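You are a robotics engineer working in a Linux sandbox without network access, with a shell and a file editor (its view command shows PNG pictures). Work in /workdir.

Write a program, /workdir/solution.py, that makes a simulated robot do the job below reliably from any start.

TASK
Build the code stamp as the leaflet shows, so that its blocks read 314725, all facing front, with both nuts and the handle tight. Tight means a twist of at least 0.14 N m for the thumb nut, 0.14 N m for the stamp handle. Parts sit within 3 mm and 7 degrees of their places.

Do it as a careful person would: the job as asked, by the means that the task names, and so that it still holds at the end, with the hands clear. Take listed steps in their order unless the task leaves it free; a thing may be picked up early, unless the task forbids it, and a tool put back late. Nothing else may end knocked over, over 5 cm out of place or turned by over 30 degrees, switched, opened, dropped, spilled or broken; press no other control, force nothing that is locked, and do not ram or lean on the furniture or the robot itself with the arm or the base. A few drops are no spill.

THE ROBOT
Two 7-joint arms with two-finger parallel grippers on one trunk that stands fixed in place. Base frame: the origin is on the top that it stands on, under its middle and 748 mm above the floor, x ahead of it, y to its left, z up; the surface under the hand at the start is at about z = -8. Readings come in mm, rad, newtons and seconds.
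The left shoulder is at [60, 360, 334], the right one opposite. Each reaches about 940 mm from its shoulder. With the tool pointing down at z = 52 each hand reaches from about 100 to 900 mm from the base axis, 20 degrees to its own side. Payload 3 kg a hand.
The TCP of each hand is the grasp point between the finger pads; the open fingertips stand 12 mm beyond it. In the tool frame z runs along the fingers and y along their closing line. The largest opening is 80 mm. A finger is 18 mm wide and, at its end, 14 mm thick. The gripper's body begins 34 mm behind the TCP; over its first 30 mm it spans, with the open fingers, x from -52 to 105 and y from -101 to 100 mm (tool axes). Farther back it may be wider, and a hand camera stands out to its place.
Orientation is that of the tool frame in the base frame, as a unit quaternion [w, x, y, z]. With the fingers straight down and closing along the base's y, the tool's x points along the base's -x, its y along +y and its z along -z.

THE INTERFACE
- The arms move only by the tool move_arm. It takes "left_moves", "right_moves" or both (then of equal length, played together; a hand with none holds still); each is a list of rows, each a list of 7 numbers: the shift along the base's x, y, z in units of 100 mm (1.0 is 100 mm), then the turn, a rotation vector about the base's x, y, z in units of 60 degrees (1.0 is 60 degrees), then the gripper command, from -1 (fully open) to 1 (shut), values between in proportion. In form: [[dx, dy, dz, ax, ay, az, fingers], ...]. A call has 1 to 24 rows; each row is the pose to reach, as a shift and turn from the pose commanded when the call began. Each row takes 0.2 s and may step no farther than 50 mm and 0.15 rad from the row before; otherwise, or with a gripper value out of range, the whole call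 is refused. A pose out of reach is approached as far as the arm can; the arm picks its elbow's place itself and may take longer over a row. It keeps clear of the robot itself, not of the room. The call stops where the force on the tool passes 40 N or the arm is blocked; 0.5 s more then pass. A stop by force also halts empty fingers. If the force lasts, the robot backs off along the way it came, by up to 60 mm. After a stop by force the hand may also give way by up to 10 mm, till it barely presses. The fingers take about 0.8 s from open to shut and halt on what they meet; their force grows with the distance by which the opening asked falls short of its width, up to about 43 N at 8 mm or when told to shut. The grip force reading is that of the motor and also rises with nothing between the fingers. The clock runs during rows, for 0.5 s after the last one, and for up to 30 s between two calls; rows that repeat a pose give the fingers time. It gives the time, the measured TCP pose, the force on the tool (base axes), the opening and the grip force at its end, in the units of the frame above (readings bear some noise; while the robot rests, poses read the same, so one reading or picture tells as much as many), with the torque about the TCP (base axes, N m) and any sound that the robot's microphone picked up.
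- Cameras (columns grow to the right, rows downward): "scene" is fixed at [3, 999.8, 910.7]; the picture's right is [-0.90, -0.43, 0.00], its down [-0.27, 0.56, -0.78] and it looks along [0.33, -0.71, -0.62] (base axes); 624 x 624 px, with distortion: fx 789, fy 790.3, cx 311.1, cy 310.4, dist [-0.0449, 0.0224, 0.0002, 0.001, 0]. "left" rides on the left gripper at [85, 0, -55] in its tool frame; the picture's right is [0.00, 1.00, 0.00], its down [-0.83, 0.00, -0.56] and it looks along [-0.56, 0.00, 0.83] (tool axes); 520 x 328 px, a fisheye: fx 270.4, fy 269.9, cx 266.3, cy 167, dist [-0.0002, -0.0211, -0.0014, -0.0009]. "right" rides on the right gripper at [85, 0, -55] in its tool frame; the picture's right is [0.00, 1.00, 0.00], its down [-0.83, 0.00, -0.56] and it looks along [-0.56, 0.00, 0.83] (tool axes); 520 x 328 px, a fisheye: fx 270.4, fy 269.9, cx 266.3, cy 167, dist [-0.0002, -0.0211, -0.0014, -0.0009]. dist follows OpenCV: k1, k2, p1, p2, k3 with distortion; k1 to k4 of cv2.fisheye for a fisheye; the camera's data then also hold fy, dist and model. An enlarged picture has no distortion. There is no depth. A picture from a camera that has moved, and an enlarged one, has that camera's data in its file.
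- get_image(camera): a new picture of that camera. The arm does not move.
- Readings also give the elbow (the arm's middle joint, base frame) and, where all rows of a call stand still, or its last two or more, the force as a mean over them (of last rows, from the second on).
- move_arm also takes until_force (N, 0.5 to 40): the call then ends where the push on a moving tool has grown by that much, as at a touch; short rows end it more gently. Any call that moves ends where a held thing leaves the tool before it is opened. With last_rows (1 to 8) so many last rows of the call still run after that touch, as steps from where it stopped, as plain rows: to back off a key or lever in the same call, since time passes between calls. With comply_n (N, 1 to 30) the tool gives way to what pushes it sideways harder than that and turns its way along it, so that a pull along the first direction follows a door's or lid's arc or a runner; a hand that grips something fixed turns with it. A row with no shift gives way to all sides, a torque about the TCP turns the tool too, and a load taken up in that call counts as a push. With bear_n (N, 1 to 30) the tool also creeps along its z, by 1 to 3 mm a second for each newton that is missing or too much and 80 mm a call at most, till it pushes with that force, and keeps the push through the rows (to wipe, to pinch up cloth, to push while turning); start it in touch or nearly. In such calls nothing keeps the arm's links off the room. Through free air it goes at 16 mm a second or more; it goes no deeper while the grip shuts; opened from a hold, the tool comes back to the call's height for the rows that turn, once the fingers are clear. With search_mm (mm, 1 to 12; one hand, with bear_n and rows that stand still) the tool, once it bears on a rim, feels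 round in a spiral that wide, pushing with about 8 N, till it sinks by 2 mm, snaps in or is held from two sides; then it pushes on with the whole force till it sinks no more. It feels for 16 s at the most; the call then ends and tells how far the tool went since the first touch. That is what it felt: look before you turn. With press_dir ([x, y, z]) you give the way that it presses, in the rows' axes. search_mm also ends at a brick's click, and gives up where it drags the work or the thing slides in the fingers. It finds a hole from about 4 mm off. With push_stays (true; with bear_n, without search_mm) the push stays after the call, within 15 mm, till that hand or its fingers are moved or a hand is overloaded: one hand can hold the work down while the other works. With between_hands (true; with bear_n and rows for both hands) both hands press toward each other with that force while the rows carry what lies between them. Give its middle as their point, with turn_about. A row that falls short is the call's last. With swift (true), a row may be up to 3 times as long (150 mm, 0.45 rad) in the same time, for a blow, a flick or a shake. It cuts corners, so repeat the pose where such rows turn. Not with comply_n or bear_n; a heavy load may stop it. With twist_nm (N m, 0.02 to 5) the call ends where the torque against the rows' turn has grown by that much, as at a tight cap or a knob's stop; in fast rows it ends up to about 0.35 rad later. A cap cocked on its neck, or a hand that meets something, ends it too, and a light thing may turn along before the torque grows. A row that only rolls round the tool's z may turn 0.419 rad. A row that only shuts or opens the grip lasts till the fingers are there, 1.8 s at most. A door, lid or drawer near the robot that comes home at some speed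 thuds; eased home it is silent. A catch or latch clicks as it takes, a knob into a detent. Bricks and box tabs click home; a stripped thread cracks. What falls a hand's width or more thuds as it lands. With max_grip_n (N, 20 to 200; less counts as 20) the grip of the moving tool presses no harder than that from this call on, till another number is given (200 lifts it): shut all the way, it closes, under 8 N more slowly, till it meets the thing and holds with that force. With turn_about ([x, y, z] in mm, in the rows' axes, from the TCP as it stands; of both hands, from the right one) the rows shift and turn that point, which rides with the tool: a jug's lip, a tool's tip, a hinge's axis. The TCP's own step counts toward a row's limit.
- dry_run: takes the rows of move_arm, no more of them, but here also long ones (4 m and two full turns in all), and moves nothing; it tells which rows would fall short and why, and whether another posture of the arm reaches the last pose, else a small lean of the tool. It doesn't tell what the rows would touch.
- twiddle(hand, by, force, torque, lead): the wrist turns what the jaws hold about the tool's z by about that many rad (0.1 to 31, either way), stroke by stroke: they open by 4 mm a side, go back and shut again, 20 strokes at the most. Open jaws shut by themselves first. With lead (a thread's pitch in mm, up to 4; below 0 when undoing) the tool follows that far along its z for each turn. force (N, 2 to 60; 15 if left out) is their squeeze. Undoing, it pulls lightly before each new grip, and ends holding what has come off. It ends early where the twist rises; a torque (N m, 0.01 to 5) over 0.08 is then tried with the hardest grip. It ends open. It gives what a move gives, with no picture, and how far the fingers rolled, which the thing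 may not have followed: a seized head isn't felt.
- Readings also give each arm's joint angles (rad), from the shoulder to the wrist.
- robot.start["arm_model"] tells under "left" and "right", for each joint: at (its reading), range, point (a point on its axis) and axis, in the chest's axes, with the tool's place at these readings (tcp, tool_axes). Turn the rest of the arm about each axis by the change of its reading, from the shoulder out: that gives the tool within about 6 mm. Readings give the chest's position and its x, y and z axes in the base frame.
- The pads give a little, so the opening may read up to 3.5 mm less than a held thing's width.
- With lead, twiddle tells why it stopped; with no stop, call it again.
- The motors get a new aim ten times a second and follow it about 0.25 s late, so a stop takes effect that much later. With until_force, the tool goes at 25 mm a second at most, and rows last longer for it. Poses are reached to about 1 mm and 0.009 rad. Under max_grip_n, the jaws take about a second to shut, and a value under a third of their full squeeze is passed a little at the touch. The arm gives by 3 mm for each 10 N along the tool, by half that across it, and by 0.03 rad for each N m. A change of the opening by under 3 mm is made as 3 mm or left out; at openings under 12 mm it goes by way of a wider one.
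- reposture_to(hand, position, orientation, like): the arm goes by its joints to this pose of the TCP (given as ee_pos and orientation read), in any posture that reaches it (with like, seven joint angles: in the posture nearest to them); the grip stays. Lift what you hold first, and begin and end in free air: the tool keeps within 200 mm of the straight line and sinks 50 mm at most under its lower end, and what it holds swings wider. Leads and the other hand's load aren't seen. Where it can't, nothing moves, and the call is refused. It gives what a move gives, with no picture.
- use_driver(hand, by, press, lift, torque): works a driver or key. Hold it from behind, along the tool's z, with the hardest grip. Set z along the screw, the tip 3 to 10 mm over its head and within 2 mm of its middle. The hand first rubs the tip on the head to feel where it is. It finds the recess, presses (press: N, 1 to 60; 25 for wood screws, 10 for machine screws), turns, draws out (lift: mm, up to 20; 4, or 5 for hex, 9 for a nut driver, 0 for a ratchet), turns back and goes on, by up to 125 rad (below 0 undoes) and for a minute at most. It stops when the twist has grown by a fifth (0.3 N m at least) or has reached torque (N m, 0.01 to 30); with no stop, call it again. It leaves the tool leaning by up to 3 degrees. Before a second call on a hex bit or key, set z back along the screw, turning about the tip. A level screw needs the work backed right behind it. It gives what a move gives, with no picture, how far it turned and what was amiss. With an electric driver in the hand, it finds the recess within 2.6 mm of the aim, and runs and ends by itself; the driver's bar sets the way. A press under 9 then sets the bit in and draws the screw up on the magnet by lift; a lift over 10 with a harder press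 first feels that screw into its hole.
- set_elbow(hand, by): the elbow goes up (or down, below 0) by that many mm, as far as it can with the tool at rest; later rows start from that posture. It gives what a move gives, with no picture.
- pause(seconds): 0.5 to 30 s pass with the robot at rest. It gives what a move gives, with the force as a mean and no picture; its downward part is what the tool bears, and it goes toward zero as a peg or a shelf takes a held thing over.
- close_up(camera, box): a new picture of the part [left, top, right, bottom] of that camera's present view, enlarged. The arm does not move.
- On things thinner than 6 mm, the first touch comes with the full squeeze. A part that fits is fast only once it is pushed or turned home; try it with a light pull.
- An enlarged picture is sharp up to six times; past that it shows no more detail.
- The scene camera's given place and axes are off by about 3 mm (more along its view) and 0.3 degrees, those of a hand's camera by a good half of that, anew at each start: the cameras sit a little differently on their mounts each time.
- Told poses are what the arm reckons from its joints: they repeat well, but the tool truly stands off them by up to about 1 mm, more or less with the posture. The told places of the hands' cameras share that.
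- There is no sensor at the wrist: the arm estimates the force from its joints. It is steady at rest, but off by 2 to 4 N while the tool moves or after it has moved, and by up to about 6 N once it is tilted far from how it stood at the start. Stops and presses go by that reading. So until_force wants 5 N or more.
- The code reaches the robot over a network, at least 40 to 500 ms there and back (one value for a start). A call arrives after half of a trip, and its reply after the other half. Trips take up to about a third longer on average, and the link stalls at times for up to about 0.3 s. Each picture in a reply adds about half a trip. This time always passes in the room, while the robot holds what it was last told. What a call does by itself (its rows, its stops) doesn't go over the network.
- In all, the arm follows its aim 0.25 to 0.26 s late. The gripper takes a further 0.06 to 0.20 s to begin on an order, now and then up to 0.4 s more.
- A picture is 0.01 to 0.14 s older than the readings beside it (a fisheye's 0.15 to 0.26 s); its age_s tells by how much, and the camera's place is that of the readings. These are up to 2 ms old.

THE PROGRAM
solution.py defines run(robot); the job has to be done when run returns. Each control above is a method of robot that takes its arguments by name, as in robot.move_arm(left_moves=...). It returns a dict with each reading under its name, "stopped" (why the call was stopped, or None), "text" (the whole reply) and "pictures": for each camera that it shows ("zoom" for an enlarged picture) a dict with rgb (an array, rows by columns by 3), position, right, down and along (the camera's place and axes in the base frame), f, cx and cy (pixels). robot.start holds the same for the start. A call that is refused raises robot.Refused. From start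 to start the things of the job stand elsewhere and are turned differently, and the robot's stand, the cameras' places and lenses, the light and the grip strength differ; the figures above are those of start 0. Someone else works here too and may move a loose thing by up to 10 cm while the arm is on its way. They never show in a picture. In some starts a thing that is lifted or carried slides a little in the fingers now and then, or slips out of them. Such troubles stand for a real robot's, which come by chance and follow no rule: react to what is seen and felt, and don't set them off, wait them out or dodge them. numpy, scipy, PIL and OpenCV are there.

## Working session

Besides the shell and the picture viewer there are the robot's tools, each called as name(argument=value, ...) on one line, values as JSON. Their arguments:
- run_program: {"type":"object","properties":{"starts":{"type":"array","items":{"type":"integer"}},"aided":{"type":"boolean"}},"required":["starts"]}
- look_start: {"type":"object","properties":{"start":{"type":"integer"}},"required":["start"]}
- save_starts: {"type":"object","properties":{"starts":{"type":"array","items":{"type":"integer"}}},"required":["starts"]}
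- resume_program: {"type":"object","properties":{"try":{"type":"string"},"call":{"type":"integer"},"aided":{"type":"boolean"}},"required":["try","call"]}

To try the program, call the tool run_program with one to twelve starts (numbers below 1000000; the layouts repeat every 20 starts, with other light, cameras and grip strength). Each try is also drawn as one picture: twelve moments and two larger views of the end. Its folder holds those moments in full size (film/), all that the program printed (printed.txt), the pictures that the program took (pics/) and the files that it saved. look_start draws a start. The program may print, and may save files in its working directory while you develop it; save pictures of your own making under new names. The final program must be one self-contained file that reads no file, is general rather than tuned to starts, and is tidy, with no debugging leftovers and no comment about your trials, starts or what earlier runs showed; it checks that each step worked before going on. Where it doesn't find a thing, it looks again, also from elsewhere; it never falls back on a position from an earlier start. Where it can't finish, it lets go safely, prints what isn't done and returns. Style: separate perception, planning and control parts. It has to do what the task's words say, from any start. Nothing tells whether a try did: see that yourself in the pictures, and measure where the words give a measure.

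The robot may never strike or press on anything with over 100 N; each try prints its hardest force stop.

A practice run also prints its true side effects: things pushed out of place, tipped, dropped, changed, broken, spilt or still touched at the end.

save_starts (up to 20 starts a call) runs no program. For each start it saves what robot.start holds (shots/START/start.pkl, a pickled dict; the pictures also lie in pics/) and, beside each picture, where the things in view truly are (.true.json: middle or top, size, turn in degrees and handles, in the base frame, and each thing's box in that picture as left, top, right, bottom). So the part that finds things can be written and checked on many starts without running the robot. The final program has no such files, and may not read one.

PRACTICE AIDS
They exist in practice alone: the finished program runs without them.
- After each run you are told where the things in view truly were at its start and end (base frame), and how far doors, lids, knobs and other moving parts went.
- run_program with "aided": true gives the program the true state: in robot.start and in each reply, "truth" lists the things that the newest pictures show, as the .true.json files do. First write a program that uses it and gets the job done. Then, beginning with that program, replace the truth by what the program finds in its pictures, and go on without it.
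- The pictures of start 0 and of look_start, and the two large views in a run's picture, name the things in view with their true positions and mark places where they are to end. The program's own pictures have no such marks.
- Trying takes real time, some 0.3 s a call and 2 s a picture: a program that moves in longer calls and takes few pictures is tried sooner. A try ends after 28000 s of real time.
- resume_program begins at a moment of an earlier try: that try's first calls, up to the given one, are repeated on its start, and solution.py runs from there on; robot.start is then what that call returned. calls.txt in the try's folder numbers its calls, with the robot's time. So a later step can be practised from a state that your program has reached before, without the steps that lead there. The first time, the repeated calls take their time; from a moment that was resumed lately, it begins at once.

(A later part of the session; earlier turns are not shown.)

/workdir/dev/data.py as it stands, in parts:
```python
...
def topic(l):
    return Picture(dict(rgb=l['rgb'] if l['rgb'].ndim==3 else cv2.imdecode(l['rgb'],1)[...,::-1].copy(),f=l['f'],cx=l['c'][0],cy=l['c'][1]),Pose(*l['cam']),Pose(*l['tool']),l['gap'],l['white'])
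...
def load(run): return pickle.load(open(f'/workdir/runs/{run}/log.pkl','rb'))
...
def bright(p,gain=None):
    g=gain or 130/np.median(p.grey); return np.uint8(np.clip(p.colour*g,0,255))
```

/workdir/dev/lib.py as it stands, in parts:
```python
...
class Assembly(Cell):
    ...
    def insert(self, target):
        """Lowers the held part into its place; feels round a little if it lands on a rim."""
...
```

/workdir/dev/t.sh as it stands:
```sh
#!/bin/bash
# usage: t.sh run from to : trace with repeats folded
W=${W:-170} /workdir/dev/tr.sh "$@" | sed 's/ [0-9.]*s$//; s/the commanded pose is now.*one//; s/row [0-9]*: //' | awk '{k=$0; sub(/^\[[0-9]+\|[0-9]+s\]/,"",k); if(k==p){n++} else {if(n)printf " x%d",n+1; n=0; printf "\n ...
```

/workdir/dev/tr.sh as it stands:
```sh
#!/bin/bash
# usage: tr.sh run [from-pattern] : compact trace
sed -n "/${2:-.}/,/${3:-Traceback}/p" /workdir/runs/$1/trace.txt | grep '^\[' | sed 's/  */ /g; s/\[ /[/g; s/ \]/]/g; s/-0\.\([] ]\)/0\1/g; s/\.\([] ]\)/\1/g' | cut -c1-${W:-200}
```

run_program(starts=[100,104,105,108,112,113,114,116,118,119])

```text
start 100: the program ran to its end; ended at 1514 s after 1074 calls; force stops 0; side effects: none; picture: runs/041_start100/film.png
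truly, at the start (base frame, mm): number one block middle [394.0, 313.0, 20.0], turned -102.0 degrees; number two block middle [336.0, 376.0, 20.0], turned -102.0 degrees; number three block middle [374.0, 215.0, 20.0], turned -102.0 degrees; number four block middle [316.0, 278.0, 20.0], turned -102.0 degrees; number five block middle [404.0, 362.0, 20.0], turned -102.0 degrees; number seven block middle [306.0, 229.0, 20.0], turned -102.0 degrees; back plate middle [328.0, -164.0, 24.0], turned -102.0 degrees; thumb nut middle [254.0, -77.0, 12.0], turned -102.0 degrees; thumb nut middle [242.0, -136.0, 12.0], turned -102.0 degrees; stamp handle middle [227.0, -209.0, 40.0], turned -102.0 degrees; leaflet middle [619.0, 12.0, 125.0], turned -102.0 degrees; red t-shirt middle [511.0, 553.0, 29.0], its own corners (two of the hem, then the upper outer ends) [[446.0, 572.0, -2.0], [504.0, 554.0, -2.0], [526.0, 457.0, -1.0], [467.0, 625.0, -3.0]], the middle of its top edge [606.0, 509.0, -2.0], 19% lying open; returns basket middle [518.0, 543.0, 25.0], turned -102.0 degrees; number zero block middle [384.0, 264.0, 20.0], turned -102.0 degrees; number six block middle [326.0, 327.0, 20.0], turned -102.0 degrees; stamp kit board middle [354.0, 66.0, 6.0], turned -102.0 degrees
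truly, at the end (base frame, mm): number one block middle [330.0, 101.0, 22.0], turned -101.0 degrees; number two block middle [319.0, 43.0, 22.0], turned -102.0 degrees; number three block middle [335.0, 121.0, 22.0], turned -102.0 degrees; number four block middle [327.0, 82.0, 22.0], turned -101.0 degrees; number five block middle [315.0, 23.0, 22.0], turned -101.0 degrees; number seven block middle [323.0, 63.0, 22.0], turned -101.0 degrees; back plate middle [324.0, 72.0, 48.0], turned -101.0 degrees; thumb nut middle [254.0, -77.0, 12.0], turned -102.0 degrees; thumb nut middle [540.0, 159.0, 6.0], turned -154.0 degrees; stamp handle middle [227.0, -209.0, 40.0], turned -102.0 degrees
Trying to install the block 4: dev drop
Trying to install the block 4: the right arm was stopped: stopped in row 19 (right hand): the held thing left the tool; the commanded pose is now the measured one
Trying to install the block 7: dev drop
Trying to install the block 5: dev drop
Trying to install the left thumb nut: dev drop
Trying to install the left thumb nut: the right hand finds no way to move it
Trying to install the left thumb nut: the left hand finds no way to move it
Trying to install the left thumb nut: the right hand finds no way to move it
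Trying to install the left thumb nut: the left hand finds no way to move it
Trying to install the left thumb nut: the right hand finds no way to move it
Trying to install the left thumb nut: the left hand finds no way to move it
Trying to install the left thumb nut: the right hand finds no way to move it
Trying to install the left thumb nut: the left hand finds no way to move it
Trying to install the left thumb nut: the right hand finds no way to move it
Trying to install the left thumb nut: the left hand finds no way to move it
Trying to install the left thumb nut: the right hand finds no way to move it
Trying to install the left thumb nut: the left hand finds no way to move it
Trying to install the left thumb nut: the right hand finds no way to move it
Trying to install the left thumb nut: the left hand finds no way to move it
Trying to install the left thumb nut: the right hand finds no way to move it
Stopped: all attempts to install the left thumb nut failed.
Not done: the left thumb nut isn't fitted; the right thumb nut isn't fitted; the handle isn't fitted.

start 104: the program ran to its end; ended at 786 s after 508 calls; force stops 0; side effects: none; picture: runs/041_start104/film.png
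truly, at the start (base frame, mm): number one block middle [272.0, 182.0, 25.0], turned -85.0 degrees; number two block middle [198.0, 226.0, 25.0], turned -85.0 degrees; number four block middle [206.0, 126.0, 25.0], turned -85.0 degrees; number five block middle [268.0, 232.0, 25.0], turned -85.0 degrees; number seven block middle [211.0, 76.0, 25.0], turned -85.0 degrees; back plate middle [343.0, -294.0, 29.0], turned -85.0 degrees; thumb nut middle [247.0, -232.0, 17.0], turned -85.0 degrees; thumb nut middle [252.0, -292.0, 17.0], turned -85.0 degrees; stamp handle middle [258.0, -366.0, 45.0], turned -85.0 degrees; leaflet middle [573.0, -52.0, 130.0], turned -85.0 degrees
truly, at the end (base frame, mm): number one block middle [270.0, -40.0, 27.0], turned -85.0 degrees; number two block middle [198.0, 226.0, 25.0], turned -85.0 degrees; number three block middle [269.0, -20.0, 27.0], turned -86.0 degrees; number four block middle [93.0, 275.0, 6.0], turned 43.0 degrees; number five block middle [268.0, 232.0, 25.0], turned -85.0 degrees; number seven block middle [211.0, 76.0, 25.0], turned -89.0 degrees; back plate middle [343.0, -294.0, 29.0], turned -85.0 degrees; thumb nut middle [247.0, -232.0, 17.0], turned -85.0 degrees; thumb nut middle [252.0, -292.0, 17.0], turned -85.0 degrees; stamp handle middle [258.0, -366.0, 45.0], turned -85.0 degrees
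Trying to install the block 3: dev drop
Trying to install the block 4: dev drop
Stopped: the block 4 wasn't found.
Not done: the block 4 isn't fitted; the block 7 isn't fitted; the block 2 isn't fitted; the block 5 isn't fitted; the back plate isn't fitted; the left thumb nut isn't fitted; the right thumb nut isn't fitted; the handle isn't fitted.

start 105: the program ran to its end; ended at 2184 s after 1208 calls; force stops 1, the hardest at 63 N; side effects: none; picture: runs/041_start105/film.png
truly, at the start (base frame, mm): number one block middle [303.0, 259.0, 27.0], turned -79.0 degrees; number two block middle [225.0, 295.0, 27.0], turned -79.0 degrees; number three block middle [322.0, 161.0, 27.0], turned -79.0 degrees; number four block middle [244.0, 197.0, 27.0], turned -79.0 degrees; number five block middle [311.0, 291.0, 27.0], turned 96.0 degrees; number seven block middle [253.0, 148.0, 27.0], turned -79.0 degrees; back plate middle [423.0, -207.0, 31.0], turned -79.0 degrees; thumb nut middle [321.0, -155.0, 19.0], turned -79.0 degrees; thumb nut middle [332.0, -214.0, 19.0], turned -79.0 degrees; stamp handle middle [346.0, -287.0, 47.0], turned -79.0 degrees; leaflet middle [614.0, 108.0, 132.0], turned -79.0 degrees; red t-shirt middle [320.0, 526.0, 36.0], its own corners (two of the hem, then the upper outer ends) [[252.0, 519.0, 5.0], [314.0, 524.0, 5.0], [370.0, 443.0, 6.0], [252.0, 576.0, 4.0]], the middle of its top edge [425.0, 522.0, 5.0], 19% lying open; returns basket middle [330.0, 519.0, 32.0], turned -79.0 degrees; number zero block middle [313.0, 210.0, 27.0], turned -79.0 degrees; number six block middle [234.0, 246.0, 27.0], turned -79.0 degrees
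truly, at the end (base frame, mm): number one block middle [325.0, 39.0, 29.0], turned -79.0 degrees; number three block middle [321.0, 59.0, 29.0], turned -79.0 degrees; number five block middle [339.0, -39.0, 29.0], turned -80.0 degrees; back plate middle [330.0, 9.0, 55.0], turned -79.0 degrees; thumb nut middle [316.0, 83.0, 61.0], turned 101.0 degrees; thumb nut middle [344.0, -63.0, 61.0], turned 90.0 degrees; stamp handle middle [330.0, 9.0, 89.0], turned 61.0 degrees
Trying to install the block 3: dev drop
Trying to install the block 3: it isn't between the fingers
Trying to install the block 2: dev drop
Trying to install the block 5: dev drop
Trying to install the back plate: dev drop
Trying to install the right thumb nut: dev drop
Trying to install the handle: dev drop
The stamp is built and reads 314725.

start 108: the program ran to its end; ended at 2067 s after 1186 calls; force stops 0; side effects: none; picture: runs/041_start108/film.png
truly, at the start (base frame, mm): number one block middle [279.0, 231.0, 20.0], turned -90.0 degrees; number two block middle [210.0, 281.0, 20.0], turned -90.0 degrees; number three block middle [279.0, 131.0, 20.0], turned -90.0 degrees; number four block middle [209.0, 181.0, 20.0], turned -90.0 degrees; number five block middle [280.0, 281.0, 20.0], turned -90.0 degrees; number seven block middle [209.0, 131.0, 20.0], turned -90.0 degrees; back plate middle [306.0, -250.0, 24.0], turned -90.0 degrees; thumb nut middle [216.0, -179.0, 12.0], turned -90.0 degrees; thumb nut middle [216.0, -239.0, 12.0], turned -90.0 degrees; stamp handle middle [216.0, -314.0, 40.0], turned -90.0 degrees; number zero block middle [279.0, 181.0, 20.0], turned -90.0 degrees; red t-shirt middle [347.0, 488.0, 29.0], its own corners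 (two of the hem, then the upper outer ends) [[280.0, 495.0, -3.0], [341.0, 488.0, -2.0], [381.0, 398.0, -1.0], [291.0, 551.0, -3.0]], the middle of its top edge [449.0, 464.0, -2.0], 19% lying open; leaflet middle [557.0, -21.0, 125.0], turned -90.0 degrees; returns basket middle [356.0, 480.0, 25.0], turned -90.0 degrees; number six block middle [209.0, 231.0, 20.0], turned -90.0 degrees
truly, at the end (base frame, mm): number one block middle [258.0, 10.0, 22.0], turned -91.0 degrees; number three block middle [259.0, 30.0, 22.0], turned -91.0 degrees; number four block middle [257.0, -10.0, 22.0], turned -90.0 degrees; number five block middle [257.0, -69.0, 22.0], turned -92.0 degrees; number seven block middle [257.0, -29.0, 22.0], turned -91.0 degrees; back plate middle [258.0, -19.0, 48.0], turned -91.0 degrees; thumb nut middle [257.0, -93.0, 53.0], turned 12.0 degrees; thumb nut middle [259.0, 55.0, 54.0], turned -166.0 degrees; stamp handle middle [258.0, -20.0, 82.0], turned -48.0 degrees
Trying to install the block 4: dev drop
Trying to install the block 4: the right arm was stopped: stopped in row 17 (right hand): the held thing left the tool; the commanded pose is now the measured one
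Trying to install the block 7: dev drop
Trying to install the block 2: dev drop
Trying to install the block 2: the right arm was stopped: stopped in row 10 (right hand): the held thing left the tool; the commanded pose is now the measured one
Trying to install the block 2: the right arm was stopped: stopped in row 14 (right hand): the held thing left the tool; the commanded pose is now the measured one
Trying to install the back plate: the left arm was stopped: stopped in row 11 (left hand): the held thing left the tool; the commanded pose is now the measured one
Trying to install the right thumb nut: the left arm was stopped: stopped in row 11 (left hand): the held thing left the tool; the commanded pose is now the measured one
The stamp is built and reads 314725.

start 112: the program ran to its end; ended at 2364 s after 1433 calls; force stops 1, the hardest at 74 N; side effects: none; picture: runs/041_start112/film.png
truly, at the start (base frame, mm): number one block middle [278.0, 160.0, 26.0], turned -85.0 degrees; number two block middle [204.0, 204.0, 26.0], turned -85.0 degrees; number three block middle [288.0, 61.0, 26.0], turned -85.0 degrees; number four block middle [213.0, 104.0, 26.0], turned -85.0 degrees; number five block middle [274.0, 210.0, 26.0], turned -85.0 degrees; number seven block middle [218.0, 54.0, 26.0], turned -85.0 degrees; back plate middle [353.0, -315.0, 29.0], turned -85.0 degrees; thumb nut middle [257.0, -253.0, 17.0], turned -85.0 degrees; thumb nut middle [270.0, -318.0, 17.0], turned 121.0 degrees; stamp handle middle [270.0, -388.0, 45.0], turned -85.0 degrees; leaflet middle [574.0, -41.0, 130.0], turned -84.0 degrees; number zero block middle [283.0, 111.0, 26.0], turned -85.0 degrees; stamp kit board middle [312.0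, -87.0, 12.0], turned -85.0 degrees; number six block middle [209.0, 154.0, 26.0], turned -85.0 degrees; stamp frame middle [282.0, -90.0, 38.0], turned -85.0 degrees; red t-shirt middle [320.0, 424.0, 34.0], its own corners (two of the hem, then the upper outer ends) [[252.0, 424.0, 3.0], [313.0, 423.0, 3.0], [363.0, 337.0, 5.0], [257.0, 480.0, 3.0]], the middle of its top edge [424.0, 410.0, 3.0], 19% lying open
truly, at the end (base frame, mm): number one block middle [277.0, -63.0, 34.0], turned -85.0 degrees; number three block middle [275.0, -43.0, 32.0], turned -85.0 degrees; number five block middle [283.0, -142.0, 39.0], turned -83.0 degrees; back plate middle [275.0, -90.0, 61.0], turned -85.0 degrees; thumb nut middle [281.0, -164.0, 72.0], turned -92.0 degrees; thumb nut middle [269.0, -17.0, 62.0], turned -129.0 degrees; stamp handle middle [270.0, -88.0, 94.0], turned -24.0 degrees
Trying to install the block 1: dev drop
Trying to install the block 1: it isn't where it was
Trying to install the block 4: dev drop
Trying to install the block 7: dev drop
Trying to install the block 7: the fingers met something on the way down
Trying to install the back plate: dev drop
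Trying to install the right thumb nut: dev drop
Trying to install the handle: dev drop
The stamp is built and reads 314725.

start 113: the program ran to its end; ended at 685 s after 384 calls; force stops 0; side effects: none; picture: runs/041_start113/film.png
truly, at the start (base frame, mm): number one block middle [358.0, 308.0, 18.0], turned -98.0 degrees; number two block middle [295.0, 367.0, 18.0], turned -98.0 degrees; number three block middle [345.0, 209.0, 18.0], turned -98.0 degrees; number four block middle [282.0, 268.0, 18.0], turned -98.0 degrees; number five block middle [365.0, 358.0, 18.0], turned -98.0 degrees; number seven block middle [276.0, 218.0, 18.0], turned -98.0 degrees; back plate middle [325.0, -172.0, 22.0], turned -98.0 degrees; thumb nut middle [245.0, -90.0, 10.0], turned -98.0 degrees; thumb nut middle [237.0, -150.0, 10.0], turned -98.0 degrees; stamp handle middle [227.0, -224.0, 38.0], turned -98.0 degrees; leaflet middle [603.0, 24.0, 123.0], turned -98.0 degrees; red t-shirt middle [458.0, 556.0, 27.0], its own corners (two of the hem, then the upper outer ends) [[392.0, 571.0, -4.0], [451.0, 556.0, -4.0], [480.0, 462.0, -3.0], [410.0, 625.0, -5.0]], the middle of its top edge [556.0, 519.0, -4.0], 19% lying open; returns basket middle [465.0, 546.0, 23.0], turned -98.0 degrees; number zero block middle [352.0, 259.0, 18.0], turned -98.0 degrees; number six block middle [289.0, 317.0, 18.0], turned -98.0 degrees; stamp kit board middle [335.0, 59.0, 4.0], turned -98.0 degrees
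truly, at the end (base frame, mm): number one block middle [310.0, 93.0, 20.0], turned -98.0 degrees; number two block middle [295.0, 367.0, 18.0], turned -98.0 degrees; number three block middle [313.0, 113.0, 20.0], turned -98.0 degrees; number four block middle [368.0, -35.0, 18.0], turned 165.0 degrees; number five block middle [365.0, 358.0, 18.0], turned -98.0 degrees; number seven block middle [276.0, 218.0, 18.0], turned -98.0 degrees; back plate middle [325.0, -172.0, 22.0], turned -98.0 degrees; thumb nut middle [245.0, -90.0, 10.0], turned -98.0 degrees; thumb nut middle [237.0, -150.0, 10.0], turned -98.0 degrees; stamp handle middle [227.0, -224.0, 38.0], turned -98.0 degrees
Trying to install the block 4: dev drop
Stopped: the block 4 wasn't found.
Not done: the block 4 isn't fitted; the block 7 isn't fitted; the block 2 isn't fitted; the block 5 isn't fitted; the back plate isn't fitted; the left thumb nut isn't fitted; the right thumb nut isn't fitted; the handle isn't fitted.

start 114: the program ran to its end; ended at 2071 s after 1135 calls; force stops 0; side effects: none; picture: runs/041_start114/film.png
truly, at the start (base frame, mm): number one block middle [305.0, 212.0, 24.0], turned -84.0 degrees; number two block middle [230.0, 253.0, 24.0], turned -84.0 degrees; number three block middle [316.0, 112.0, 24.0], turned -84.0 degrees; number four block middle [241.0, 154.0, 24.0], turned -84.0 degrees; number five block middle [299.0, 261.0, 24.0], turned -84.0 degrees; number seven block middle [246.0, 104.0, 24.0], turned -84.0 degrees; back plate middle [388.0, -262.0, 27.0], turned -84.0 degrees; thumb nut middle [291.0, -203.0, 15.0], turned -84.0 degrees; thumb nut middle [298.0, -262.0, 15.0], turned -84.0 degrees; stamp handle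 middle [306.0, -337.0, 43.0], turned -84.0 degrees; leaflet middle [611.0, -6.0, 129.0], turned -84.0 degrees; stamp kit board middle [343.0, -36.0, 10.0], turned -84.0 degrees; stamp frame middle [313.0, -39.0, 36.0], turned -84.0 degrees
truly, at the end (base frame, mm): number one block middle [309.0, -9.0, 26.0], turned -83.0 degrees; number two block middle [317.0, -68.0, 26.0], turned -83.0 degrees; number three block middle [307.0, 11.0, 26.0], turned -83.0 degrees; number four block middle [312.0, -28.0, 26.0], turned -83.0 degrees; number five block middle [319.0, -88.0, 26.0], turned -84.0 degrees; number seven block middle [315.0, -48.0, 26.0], turned -83.0 degrees; back plate middle [313.0, -38.0, 51.0], turned -83.0 degrees; thumb nut middle [305.0, 35.0, 58.0], turned -169.0 degrees; thumb nut middle [322.0, -112.0, 57.0], turned 35.0 degrees; stamp handle middle [313.0, -38.0, 86.0], turned -91.0 degrees
Trying to install the block 3: dev drop
Trying to install the block 1: dev drop
Trying to install the block 2: dev drop
Trying to install the right thumb nut: dev drop
The stamp is built and reads 314725.

start 116: the program ran to its end; ended at 2142 s after 1065 calls; force stops 1, the hardest at 67 N; side effects: none; picture: runs/041_start116/film.png
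truly, at the start (base frame, mm): number one block middle [386.0, 228.0, 21.0], turned -101.0 degrees; number two block middle [327.0, 290.0, 21.0], turned -101.0 degrees; number three block middle [368.0, 130.0, 21.0], turned -101.0 degrees; number four block middle [308.0, 192.0, 21.0], turned -101.0 degrees; number five block middle [395.0, 277.0, 21.0], turned -101.0 degrees; number seven block middle [316.0, 124.0, 21.0], turned 147.0 degrees; back plate middle [328.0, -250.0, 24.0], turned -101.0 degrees; thumb nut middle [252.0, -164.0, 12.0], turned -101.0 degrees; thumb nut middle [241.0, -223.0, 12.0], turned -101.0 degrees; stamp handle middle [227.0, -297.0, 40.0], turned -101.0 degrees; leaflet middle [615.0, -69.0, 125.0], turned -101.0 degrees; stamp kit board middle [350.0, -20.0, 7.0], turned -101.0 degrees; stamp frame middle [321.0, -14.0, 33.0], turned -101.0 degrees; red t-shirt middle [499.0, 470.0, 29.0], its own corners (two of the hem, then the upper outer ends) [[434.0, 488.0, -2.0], [492.0, 471.0, -2.0], [516.0, 375.0, 0.0], [454.0, 541.0, -2.0]], the middle of its top edge [595.0, 428.0, -2.0], 19% lying open; returns basket middle [506.0, 460.0, 25.0], turned -101.0 degrees; number zero block middle [377.0, 179.0, 21.0], turned -101.0 degrees
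truly, at the end (base frame, mm): number one block middle [326.0, 16.0, 23.0], turned -100.0 degrees; number two block middle [315.0, -43.0, 23.0], turned -101.0 degrees; number three block middle [330.0, 36.0, 23.0], turned -101.0 degrees; number four block middle [322.0, -4.0, 23.0], turned -100.0 degrees; number five block middle [311.0, -63.0, 23.0], turned -100.0 degrees; number seven block middle [319.0, -24.0, 23.0], turned -100.0 degrees; back plate middle [322.0, -14.0, 48.0], turned -101.0 degrees; thumb nut middle [334.0, 59.0, 54.0], turned 150.0 degrees; thumb nut middle [307.0, -86.0, 54.0], turned 76.0 degrees; stamp handle middle [322.0, -14.0, 82.0], turned -54.0 degrees
Trying to install the block 7: dev drop
Trying to install the block 7: there is no clear way for the arm
Trying to install the block 2: dev drop
Trying to install the block 5: dev drop
Trying to install the left thumb nut: dev drop
The stamp is built and reads 314725.

start 118: the program ran to its end; ended at 2630 s after 1380 calls; force stops 0; side effects: none; picture: runs/041_start118/film.png
truly, at the start (base frame, mm): number one block middle [345.0, 334.0, 19.0], turned -104.0 degrees; number two block middle [289.0, 399.0, 19.0], turned -104.0 degrees; number three block middle [321.0, 237.0, 19.0], turned -104.0 degrees; number four block middle [265.0, 302.0, 19.0], turned -104.0 degrees; number five block middle [357.0, 382.0, 19.0], turned -104.0 degrees; number seven block middle [253.0, 254.0, 19.0], turned -104.0 degrees; back plate middle [260.0, -139.0, 23.0], turned -104.0 degrees; thumb nut middle [189.0, -50.0, 11.0], turned -104.0 degrees; thumb nut middle [175.0, -108.0, 11.0], turned -104.0 degrees; stamp handle middle [157.0, -181.0, 39.0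], turned -104.0 degrees; leaflet middle [547.0, 2.0, 124.0], turned -103.0 degrees; number six block middle [277.0, 351.0, 19.0], turned -104.0 degrees; number zero block middle [333.0, 285.0, 19.0], turned -104.0 degrees; red t-shirt middle [472.0, 569.0, 28.0], its own corners (two of the hem, then the upper outer ends) [[407.0, 591.0, -3.0], [465.0, 570.0, -3.0], [483.0, 473.0, -2.0], [431.0, 643.0, -4.0]], the middle of its top edge [565.0, 521.0, -3.0], 19% lying open; returns basket middle [478.0, 559.0, 24.0], turned -104.0 degrees; stamp kit board middle [295.0, 89.0, 5.0], turned -104.0 degrees
truly, at the end (base frame, mm): number one block middle [273.0, 125.0, 21.0], turned -104.0 degrees; number two block middle [259.0, 66.0, 21.0], turned -104.0 degrees; number three block middle [278.0, 144.0, 21.0], turned -104.0 degrees; number four block middle [268.0, 105.0, 21.0], turned -104.0 degrees; number five block middle [254.0, 47.0, 21.0], turned -104.0 degrees; number seven block middle [264.0, 86.0, 21.0], turned -104.0 degrees; back plate middle [267.0, 96.0, 47.0], turned -104.0 degrees; thumb nut middle [248.0, 24.0, 53.0], turned -14.0 degrees; thumb nut middle [284.0, 167.0, 53.0], turned 70.0 degrees; stamp handle middle [388.0, -142.0, 18.0], turned 108.0 degrees
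Trying to install the block 3: dev drop
Trying to install the block 3: it isn't where it was
Trying to install the block 1: dev drop
Trying to install the block 1: there is no clear way for the arm
Trying to install the block 7: dev drop
Trying to install the back plate: dev drop
Trying to install the right thumb nut: the left arm was stopped: stopped in row 12 (left hand): the held thing left the tool; the commanded pose is now the measured one
Trying to install the handle: dev drop
Trying to install the handle: the right hand finds no way to move it
Trying to install the handle: the left hand finds no way to move it
Trying to install the handle: the right hand finds no way to move it
Trying to install the handle: the left hand finds no way to move it
Trying to install the handle: the right hand finds no way to move it
Trying to install the handle: the left hand finds no way to move it
Trying to install the handle: the right hand finds no way to move it
Trying to install the handle: the left hand finds no way to move it
Trying to install the handle: the right hand finds no way to move it
Trying to install the handle: the left hand finds no way to move it
Trying to install the handle: the right hand finds no way to move it
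Trying to install the handle: the left hand finds no way to move it
Trying to install the handle: the right hand finds no way to move it
Trying to install the handle: the left hand finds no way to move it
Trying to install the handle: the right hand finds no way to move it
Stopped: all attempts to install the handle failed.
Not done: the handle isn't fitted.

start 119: the program ran to its end; ended at 1746 s after 922 calls; force stops 1, the hardest at 74 N; side effects: none; picture: runs/041_start119/film.png
truly, at the start (base frame, mm): number one block middle [377.0, 167.0, 23.0], turned -98.0 degrees; number two block middle [315.0, 227.0, 23.0], turned -98.0 degrees; number three block middle [363.0, 68.0, 23.0], turned -98.0 degrees; number four block middle [301.0, 128.0, 23.0], turned -98.0 degrees; number five block middle [384.0, 217.0, 23.0], turned -98.0 degrees; number seven block middle [294.0, 78.0, 23.0], turned -98.0 degrees; back plate middle [340.0, -312.0, 27.0], turned -98.0 degrees; thumb nut middle [260.0, -230.0, 15.0], turned -98.0 degrees; thumb nut middle [266.0, -311.0, 15.0], turned -95.0 degrees; stamp handle middle [242.0, -364.0, 43.0], turned -98.0 degrees; leaflet middle [619.0, -119.0, 128.0], turned -98.0 degrees; number zero block middle [370.0, 118.0, 23.0], turned -98.0 degrees; red t-shirt middle [479.0, 414.0, 32.0], its own corners (two of the hem, then the upper outer ends) [[413.0, 430.0, 1.0], [473.0, 415.0, 1.0], [500.0, 320.0, 2.0], [431.0, 483.0, 0.0]], the middle of its top edge [577.0, 376.0, 1.0], 19% lying open; number six block middle [308.0, 177.0, 23.0], turned -98.0 degrees; returns basket middle [487.0, 404.0, 28.0], turned -98.0 degrees; stamp kit board middle [352.0, -82.0, 9.0], turned -98.0 degrees
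truly, at the end (base frame, mm): number one block middle [326.0, -47.0, 25.0], turned -97.0 degrees; number two block middle [318.0, -106.0, 25.0], turned -98.0 degrees; number three block middle [329.0, -27.0, 25.0], turned -98.0 degrees; number four block middle [324.0, -67.0, 25.0], turned -98.0 degrees; number five block middle [315.0, -126.0, 25.0], turned -98.0 degrees; number seven block middle [321.0, -87.0, 25.0], turned -98.0 degrees; back plate middle [322.0, -77.0, 51.0], turned -98.0 degrees; thumb nut middle [333.0, -4.0, 57.0], turned 164.0 degrees; thumb nut middle [312.0, -150.0, 56.0], turned -47.0 degrees; stamp handle middle [322.0, -77.0, 85.0], turned 0.0 degrees
Trying to install the block 3: dev drop
Trying to install the block 4: dev drop
Trying to install the block 5: the right arm was stopped: stopped in row 6 (right hand): the held thing left the tool; the commanded pose is now the measured one
Trying to install the right thumb nut: dev drop
Trying to install the handle: dev drop
Trying to install the handle: the left arm was stopped: stopped in row 6 (left hand): the held thing left the tool; the commanded pose is now the measured one
The stamp is built and reads 314725.
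```

```bash
cd /workdir; for r in 105 112 116 119; do echo "== $r"; W=210 dev/t.sh 041_start$r | grep -B3 -A2 -i "force\b.*\(40\|limit\|passed\|exceed\)\|blocked\|overload" | head -14; done; grep -h UNDO runs/041_*/trace.txt | sed 's/  */ /g' | cut -c1-150 | grep -v free
```

```text
== 105
[1197|2165s] UNDO right thumb nut [0.01 -0.25 -0.25 -0.3 -0.38 -0.32 -0.28 -0.34] gf 37.1
[1198|2171s] move_arm 0 stopped in row 15 (left hand): the torque grew by the amount asked; the commanded pos [73.6 0.4 37.5][-179.8 -0.2 118.4] 25.0
[1201|2174s] UNDO free 0.03 -0.13
[1206|2179s] move_arm 0 stopped in row 6 (left hand): the force on the tool passed its limit at 63 N (the rea [-2.8 4.1 124.2][179 0.7 130.3] 37.8
[1206|2179s] ODD move_arm {'stops so far': '1, the hardest at 63 N'}
[1206|2179s] UNDO left thumb nut the left arm was stopped: stopped in row 6 (left hand): the force on the tool passed its limit at 63 N (the readings are from after the stop); the commanded pose is now the meas
== 112
[1418|2342s] UNDO right thumb nut [0.04 0.03 -0.01 0.03 0 -0.08 -0.04 -0.02] gf 24.1
[1419|2347s] move_arm 0 stopped in row 17 (left hand): the torque grew by the amount asked; the commanded pos [74.2 1.5 38.4][-179.5 -1 114.7] 25.2
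[1422|2350s] UNDO free -0.11 -0.08
[1427|2354s] move_arm 0 stopped in row 6 (left hand): the force on the tool passed its limit at 74 N (the rea [-3.1 4.6 123.8][179.2 0 129.1] 36.7
[1427|2354s] ODD move_arm {'stops so far': '1, the hardest at 74 N'}
[1427|2354s] UNDO left thumb nut the left arm was stopped: stopped in row 6 (left hand): the force on the tool passed its limit at 74 N (the readings are from after the stop); the commanded pose is now the meas
[1430|2358s] ODD set_elbow {'left hand out of reach, approached as far as the arm can': 'row 1', 'stops so far': '1, the hardest at 74 N'}
[1431|2360s] untwist left [0.1 0 0.7] [0.6 0 0.3 2.5 0 0.7 -0.7]
== 116
[1053|2120s] UNDO right thumb nut [0.14 -0.11 0.05 0.12 0.11 0 -0.02 -0.01] gf 29.3
[1054|2125s] move_arm 0 stopped in row 17 (left hand): the torque grew by the amount asked; the commanded pos [74.1 0.2 37.2][-179.8 -0.6 117] 25.3
[1057|2129s] UNDO free 0.04 0.02
[1062|2135s] move_arm 0 stopped in row 9 (left hand): the force on the tool passed its limit at 67 N (the rea [23.9 7.8 102.1][179.5 1.1 165] 38.4
[1062|2135s] ODD move_arm {'stops so far': '1, the hardest at 67 N'}
[1062|2135s] UNDO left thumb nut the left arm was stopped: stopped in row 9 (left hand): the force on the tool passed its limit at 67 N (the readings are from after the stop); the commanded pose is now the meas
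== 119
[910|1728s] UNDO right thumb nut [-0.01 -0.04 -0.11 -0.17 -0.32 -0.2 -0.14 -0.15] gf 26.1
[911|1732s] move_arm 0 stopped in row 17 (left hand): the torque grew by the amount asked; the commanded pos [74.3 1 38.4][-179.7 -0.9 114.5] 25.2
[914|1735s] UNDO free 0.03 -0.01
[919|1740s] move_arm 0 stopped in row 6 (left hand): the force on the tool passed its limit at 74 N (the rea [-3.9 6.9 124.9][179.3 -0.6 128.2] 38.2
[919|1740s] ODD move_arm {'stops so far': '1, the hardest at 74 N'}
[919|1740s] UNDO left thumb nut the left arm was stopped: stopped in row 6 (left hand): the force on the tool passed its limit at 74 N (the readings are from after the stop); the commanded pose is now the measu
[1176|2142s] UNDO handle [-0.13 -0.34 -0.22 -0.32 -0.23 -0.12 -0.26 -0.11] gf 36.7
[1197|2165s] UNDO right thumb nut [ 0.01 -0.25 -0.25 -0.3 -0.38 -0.32 -0.28 -0.34] gf 37.1
[1206|2179s] UNDO left thumb nut the left arm was stopped: stopped in row 6 (left hand): the force on the tool passed its limit at 63 N (the readings 
[1128|1998s] UNDO handle [-0.14 -0.38 -0.31 -0.36 -0.21 -0.24 -0.24 -0.21] gf 34.7
[1149|2020s] UNDO right thumb nut [-0.16 -0.33 -0.37 -0.31 -0.33 -0.39 -0.33 -0.31] gf 35.4
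[1178|2054s] UNDO left thumb nut [-0.09 -0.26 -0.3 -0.28 -0.24 -0.3 -0.24 -0.24] gf 35.3
[1393|2319s] UNDO handle [ 0.01 -0.2 -0.18 -0.21 -0.2 -0.21 -0.13 -0.09] gf 24.0
[1418|2342s] UNDO right thumb nut [ 0.04 0.03 -0.01 0.03 0. -0.08 -0.04 -0.02] gf 24.1
[1427|2354s] UNDO left thumb nut the left arm was stopped: stopped in row 6 (left hand): the force on the tool passed its limit at 74 N (the readings 
[1077|2008s] UNDO handle [ 0.12 -0.17 -0.12 -0.16 -0.16 -0.11 -0.07 -0.03] gf 39.5
[1102|2034s] UNDO right thumb nut [ 0.17 -0.05 -0.07 -0.04 -0.07 -0.01 0.02 0.13] gf 40.3
[1127|2059s] UNDO left thumb nut [ 0.15 -0.01 0.03 0.06 -0.06 -0.16 -0.16 -0.13] gf 39.9
[1032|2094s] UNDO handle [ 0.13 -0.08 -0.08 0.06 -0.03 -0.12 -0.04 -0.05] gf 30.5
[1053|2120s] UNDO right thumb nut [ 0.14 -0.11 0.05 0.12 0.11 0. -0.02 -0.01] gf 29.3
[1062|2135s] UNDO left thumb nut the left arm was stopped: stopped in row 9 (left hand): the force on the tool passed its limit at 67 N (the readings 
[885|1701s] UNDO handle [-0.09 -0.29 -0.17 -0.17 -0.1 -0.14 -0.2 -0.2 ] gf 26.5
[910|1728s] UNDO right thumb nut [-0.01 -0.04 -0.11 -0.17 -0.32 -0.2 -0.14 -0.15] gf 26.1
[919|1740s] UNDO left thumb nut the left arm was stopped: stopped in row 6 (left hand): the force on the tool passed its limit at 74 N (the readings a
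```

```bash
cd /workdir && W=170 dev/t.sh 041_start112 "===== 10" "===== 13" | sed 's/(left hand): the torque grew.*\(\[[-0-9. ]*\]\[\)/T \1/'; for f in runs/04[01]_*/trace.txt; do echo -n "${f:5:12} gf$(grep -m1 -o 'gf[0-9]*' <(sed -n '/===== 8/,$p' $f)) "; sed -n '/===== 10/,/UNDO/p' $f | grep "=====\|twiddle 8.8\|move_arm 0" | sed 's/.*===== \([0-9]*\).*/|/; s/.*twiddle 8.8 None.*/t-/; s/.*twiddle 8.8.*rolled: \([0-9]*\.[0-9]\).*/t\1/; s/.*row \([0-9]*\).*torque grew.*/\1/; s/.*move_arm 0 None.*/X/; s/.*left the tool.*//' | xargs; done
```

```text
[1213|1862s] ===== 10 tighten right thumb nut
[1219|1867s] remeasure#196 [73.5 -0.3 31][0.6 0.1 0] d[-0.4 0.5 -0.2] q0.79
[1221|1900s] twiddle 8.8 None ['fingers rolled: 8.796', 'strokes: 4'] [73.5 0.1 35.7][-179.6 0.5 6] 40.0
[1225|1909s] move_arm 0 stopped in row 6 T [73.8 -0.2 36.9][179.9 0 136] 24.8
[1226|1913s] move_arm 0 None [73.7 -0.3 36.8][179.9 -0.1 82.2] 24.8
[1229|1915s] measure_on_axis#197 [73.6 0 30.1][0.1 0 0] q0.66
[1230|1917s] ===== 11 tighten left thumb nut
[1236|1923s] remeasure#198 [-74.1 0.6 31][0.1 0.7 -0.2] d[0.6 0.1 0.5] q0.94
[1238|1942s] twiddle 8.8 the twist at the wrist rose to the torque asked for ['fingers rolled: 2.74', 'strokes: 3'] [-74.4 -0.2 36.7][179.9 0.2 33.9] 40.0
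[1241|1949s] move_arm 0 stopped in row 4 T [-73.6 0.3 36.8][179.9 -0.1 156.8] 24.8
[1242|1956s] move_arm 0 None [-73.7 0.7 36.9][180 -0.3 103] 25.2
[1245|1958s] measure_on_axis#199 [-73.6 0.2 30.6][0.2 0.1 0] q0.90
[1246|1960s] ===== 12 tighten right thumb nut
[1250|1966s] untwist left [0 0 0.9] [0.6 0 0.3 2.5 0 0.7 -0.7]
[1256|1970s] remeasure#200 [74 -0.6 29.3][-0.2 -0.8 0] d[-0.6 -0.1 -0.8] q0.81
[1259|1978s] move_arm 0 None [74.2 0.8 36.7][179.8 0 96.1] 24.8
[1260|1983s] move_arm 0 None [74.3 0.6 36.6][179.9 0.1 42.1] 24.8
[1262|2031s] twiddle 8.8 None ['fingers rolled: 8.796', 'strokes: 4'] [73.7 -1.1 36.7][-179.7 -0.5 78.3] 58.7
[1265|2040s] move_arm 0 None [73.8 0.1 36.3][179.8 0.2 96.2] 25.2
[1266|2044s] move_arm 0 None [74 -0.1 36.1][179.9 0 42.1] 25.2
[1268|2085s] twiddle 8.8 the twist at the wrist rose to the torque asked for ['fingers rolled: 5.568', 'strokes: 4'] [74.1 -1.2 36.1][-179.5 0.1 123.4] 40.0
[1271|2089s] move_arm 0 stopped in row 2 T [74 -0.1 36.3][-179.9 0.2 148.4] 25.2
[1272|2092s] move_arm 0 stopped in row 9 T [73.8 -0.3 36.4][180 -0.1 126.3] 24.8
[1275|2094s] measure_on_axis#201 [73.9 -0.7 27.2][0.2 0.1 0] q0.72
[1276|2096s] ===== 13 install handle
040_start81/ gfgf29 | t4.7 4 3 | t4.4 5 6 | 5 X | | t0.0 3 4
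040_start82/ gfgf38 | t4.9 2 3 | t6.4 4 14 | 3 X | | t0.0 2 4
040_start83/ gfgf22 | t4.7 9 X | t4.3 6 X | 3 X | | t0.0 3 3
040_start86/ gfgf29 | t- 3 X | t- 2 12 | 4 12 | | t0.0 3 3
040_start87/ gfgf21 | t3.2 7 13 | t3.5 7 X | 3 X | | t0.0 3 3
040_start89/ gfgf22 | t5.6 X X t0.3 X X t0.0 X X t0.0 7 X | t0.8 3 X | 9 X | | t0.0 3 8
040_start90/ gfgf24 | t4.2 2 11 | t3.2 8 11 | 6 X | | t0.0 2 3
040_start91/ gfgf42 | t3.2 2 4 | t4.4 5 13 | 5 3 | | t0.0 3 3
040_start95/ gfgf34 | t5.6 6 3 | t- 2 5 | 3 3 | | t0.0 3 3
040_start97/ gfgf25 | t5.6 6 3 | t2.2 2 11 | 6 X | | t0.0 3 5
041_start100 gf 
041_start104 gf 
041_start105 gfgf37 | | t2.4 5 3 | t0.8 3 12 | 6 3 | | t0.0 3 3
041_start108 gfgf35 | t3.3 2 8 | t- 2 18 | X X t0.0 2 8 | | t0.0 3 3
041_start112 gfgf24 | t- 6 X | t2.7 4 X | X X t- X X t5.5 2 9 | | t0.0 3 3
041_start113 gf 
041_start114 gfgf40 | t- X X t1.5 2 3 | t6.3 6 15 | 3 3 | | t3.4 3 3
041_start116 gfgf29 | t5.6 6 X | t6.6 2 8 | 3 8 | | t0.0 3 6
041_start118 gfgf26 | t5.1 3 X | t3.0 2 9 | 8 11 |
041_start119 gfgf25 | t6.3 5 X | t- 8 X | X X t- 5 X | | t0.0 2 8
```

```bash
cd /workdir && W=170 dev/t.sh 041_start112 "===== 9" "===== 10" | sed -n '8,40p' | cut -c1-160
```

```text
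[1103|1670s] DROP right thumb nut [55 52 -9] 45
[1105|1672s] SETBACK dev drop
[1112|1682s] survey #177 [56 53] b nut[45 100 -13]t4
[1120|1690s] measure#179 right thumb nut [47.6 102.6 -11.7][176.7 -0.1 84.1] q0.71
[1122|1690s] plan left j[0.6 0.4] final=False cost8.5 w26+0 pick-165.0,[3 9 0] place-151.0,[0 10 0] target[60 75 -11.5][179.9 -0.1 99.1]
[1127|1701s] remeasure#180 [47.5 102.4 -11.6][179.1 2.5 84] d[-0.2 0.2 0.1] q0.75
[1134|1712s] measure_held#181 d[-0.5 0.4 0.6][0.2 -0.3 0] q0.71 gap25.2
[1136|1716s] feel short 1.0 [-0.1 -0.5 0.9] F[-0.5 0.5 0.3] gap25.2 gf24.2
[1143|1726s] survey #182 [60 75] b nut[60 75 -12]t180
[1151|1734s] measure#184 right thumb nut [60.5 75.7 -11.9][177.3 -0.1 90.1] q0.73
[1153|1734s] plan left j[0.5 0.5] final=False cost11.3 w26+0 pick-55.0,[-1 8 0] place-69.0,[0 10 0] target[-300 95 -11.5][180 -0.1 75.1]
[1158|1746s] remeasure#185 [60.4 76 -11.8][177.4 -1.4 90.2] d[0.3 0.2 0.1] q0.72
[1166|1760s] measure_held#186 d[1.2 1 0.2][0.2 0.5 0] q0.74 gap24.8
[1168|1765s] feel short 0.6 [-0.2 0 0.6] F[-0.7 -1 -0.2] gap24.8 gf23.6
[1175|1773s] survey #187 [-300 95] b nut[-300 95 -12]t180 0[-200 20 -3]t0
[1183|1784s] measure#189 right thumb nut [-301.2 94.7 -15.3][0 0.1 -136.7] q0.74
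[1185|1784s] plan left j[0.4 0] final=True cost2.6 w26+0 pick-41.0,[0 0 0] place-85.0,[0 0 0] target[74 0 30.5][0 0 180]
[1190|1792s] remeasure#190 [-301 94.8 -16.2][0.4 0 -136.7] d[0.1 -0.2 -0.9] q0.77
[1198|1806s] measure_thread#191 q1.00
[1198|1806s] measure_seat #191 [-0.1 -0.8 0][0 0 0]
[1202|1810s] measure_held#192 d[-0.5 0.1 0.5][0 -0.1 0] q0.64 gap25.2
[1204|1815s] feel short 4.4 [0 -0.2 4.4] F[-0.3 0.7 0.3] gap24.8 gf23.9
[1207|1817s] measure_on_axis#193 [74.1 -0.1 33][0.1 -0.2 -180] q0.74
[1208|1858s] twiddle 10.7 None ['fingers rolled: 10.681', 'strokes: 5'] [73.7 -0.7 41.5][179.5 -0.2 107.2] 39.2
[1210|1860s] measure_on_axis#194 [73.4 -0.3 31.3][0 -0.2 -180] q0.70
[1213|1862s] remeasure#195 [73.3 -0.1 31.3][-0.6 -0.2 180] d[0.2 0 0] q0.80
[1213|1862s] ===== 10 tighten right thumb nut
```

```bash
cd /workdir && W=150 dev/t.sh 041_start113 "DROP" | head -22; W=150 dev/t.sh 041_start118 "DROP handle" | head -7;  W=150 dev/t.sh 041_start100 "DROP left" | head -8; W=150 dev/t.sh 041_start104 "DROP block 4" | head -4
```

```text
[180|294s] DROP block 4 [-202 -37 26] 0
[182|297s] SETBACK dev drop
[189|305s] survey #30 [-202 -37] 4[-198 -13 -7]t89 7[-149 -50 -3]t4 2[-300 -51 -3]t2 5[-300 19 -3]t3 6[-250 -50 -2]t3 0[-200 20 -3]t0
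[197|319s] measure#32 block 4 [-198.6 -11.9 -7][88.9 0.3 -177.7] q0.66
[199|319s] plan right j[0.7 0.6] final=False cost6.8 w17+0 pick175.0,[0 -29 0] place75.0,[0 58 0] target[90 74.9 -2.7][2.1 -0.2 82.6]
[204|329s] remeasure#33 [-198.3 -11 -6.8][90.3 0.2 -177.4] d[0.9 -0.4 0.2] q0.57
[212|345s] measure_held#34 d[0.5 0.5 0.4][0 0.2 0.1] q0.00 gap16.4
[214|351s] feel short 8.5 [0.3 0.4 8.5] F[-0.6 -1.9 0] gap16.4 gf28.5
[221|361s] survey #35 [90 75] 4[90 75 -2]t2 plate[230 49 0]t0 b nut[220 -40 -13]t1 b nut[159 -40 -14]t5
[229|377s] measure#37 block 4 [89.1 74.9 -2.2][0.1 -0.2 82] q0.12
[229|377s] read 1 False 0.53
[229|377s] read 7 True 0.24
[234|386s] survey #38 [0 120]
[239|394s] survey #39 [0 0] 7[-149 -50 -3]t4
[244|405s] survey #40 [240 120] plate[230 49 0]t0
[251|422s] untwist left [0.7 0 0.2] [0.7 0 0.2 2.5 0 0.7 -0.7]
[256|426s] survey #41 [240 0] plate[230 50 0]t1 b nut[220 -40 -14]t1 b nut[159 -40 -14]t5 andle[298 -40 13]t2
[263|447s] untwist right [0.2 0 0.7] [0.5 0 0.4 2.5 0 0.7 -0.7]
[268|451s] survey #42 [0 -110] 7[-149 -50 -3]t4
[275|468s] untwist left [0.8 0 0.1] [0.8 0 0.1 2.5 0 0.7 -0.7]
[280|473s] survey #43 [240 -110] b nut[220 -40 -14]t1 b nut[162 -40 -14]t9 andle[298 -40 13]t2

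[922|1828s] DROP handle [68 19 67] -38
[924|1831s] SETBACK dev drop
[931|1844s] untwist left [-1.3 0 2.2] [0.5 0 0.4 2.5 0 0.7 -0.7]
[935|1848s] survey #147 [68 19]
[942|1862s] untwist right [0.7 0 0.2] [0.7 0 0.2 2.5 0 0.7 -0.7]
[947|1868s] survey #148 [0 0]

[684|948s] DROP left thumb nut [-64 23 9] 39
[686|951s] SETBACK dev drop
[693|958s] survey #108 [-64 23] 0[-199 20 -3]t0
[698|965s] survey #109 [0 0] b nut[-88 -14 -6]t91
[705|979s] untwist right [0.7 0 0.2] [0.7 0 0.2 2.5 0 0.7 -0.7]
[713|988s] measure#111 left thumb nut [-88.5 -13.1 -7.1][83.5 0 -90.2] q0.32
[721|999s] measure#113 left thumb nut [-82.4 18.1 -16.9][96.1 0 -179.4] q0.25

[352|514s] DROP block 4 [-168 -70 124] 22
[353|515s] ODD move_arm {'heard': 'thud'}
[354|517s] SETBACK dev drop
```

```bash
cd /workdir && cat dev/mont.py; cat > dev/v.py <<'E'
# usage: v.py out.png run:idx,idx ... : montage of logged pictures
import sys; sys.path.insert(0,'dev')
from data import *
ims=[]
for a in sys.argv[2:]:
    run,ix=a.split(':'); L=load(run)
    for i in eval('['+ix+']'):
        im=cv2.resize(bright(topic(L[i])),(400,400),interpolation=cv2.INTER_AREA); cv2.putText(im,f"{run[9:]}#{i}",(4,16),0,.55,(255,255,0),1); ims.append(im)
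while len(ims)%4 and len(ims)>4: ims.append(ims[0]*0)
cv2.imwrite(sys.argv[1],np.vstack([np.hstack(ims[k:k+4]) for k in range(0,len(ims),4)])[...,::-1])
E
python3 dev/v.py /tmp/a.png 041_start112:183,184,188,189,190,192,193 041_start113:34,35,36,37,33
```

```text
import sys
from PIL import Image
def mont(fs,out,cols=3,size=None):
    ims=[Image.open(f).convert('RGB') if isinstance(f,str) else Image.fromarray(f) for f in fs]
    if size: ims=[i.resize((size,int(i.height*size/i.width))) for i in ims]
    w=max(i.width for i in ims);h=max(i.height for i in ims)
    cols=min(cols,len(ims))
    im=Image.new('RGB',(w*cols,h*((len(ims)+cols-1)//cols)))
    for k,i in enumerate(ims): im.paste(i,(w*(k%cols),h*(k//cols)))
    im.save(out)
if __name__=='__main__':
    mont(sys.argv[3:],sys.argv[1],int(sys.argv[2]))
```

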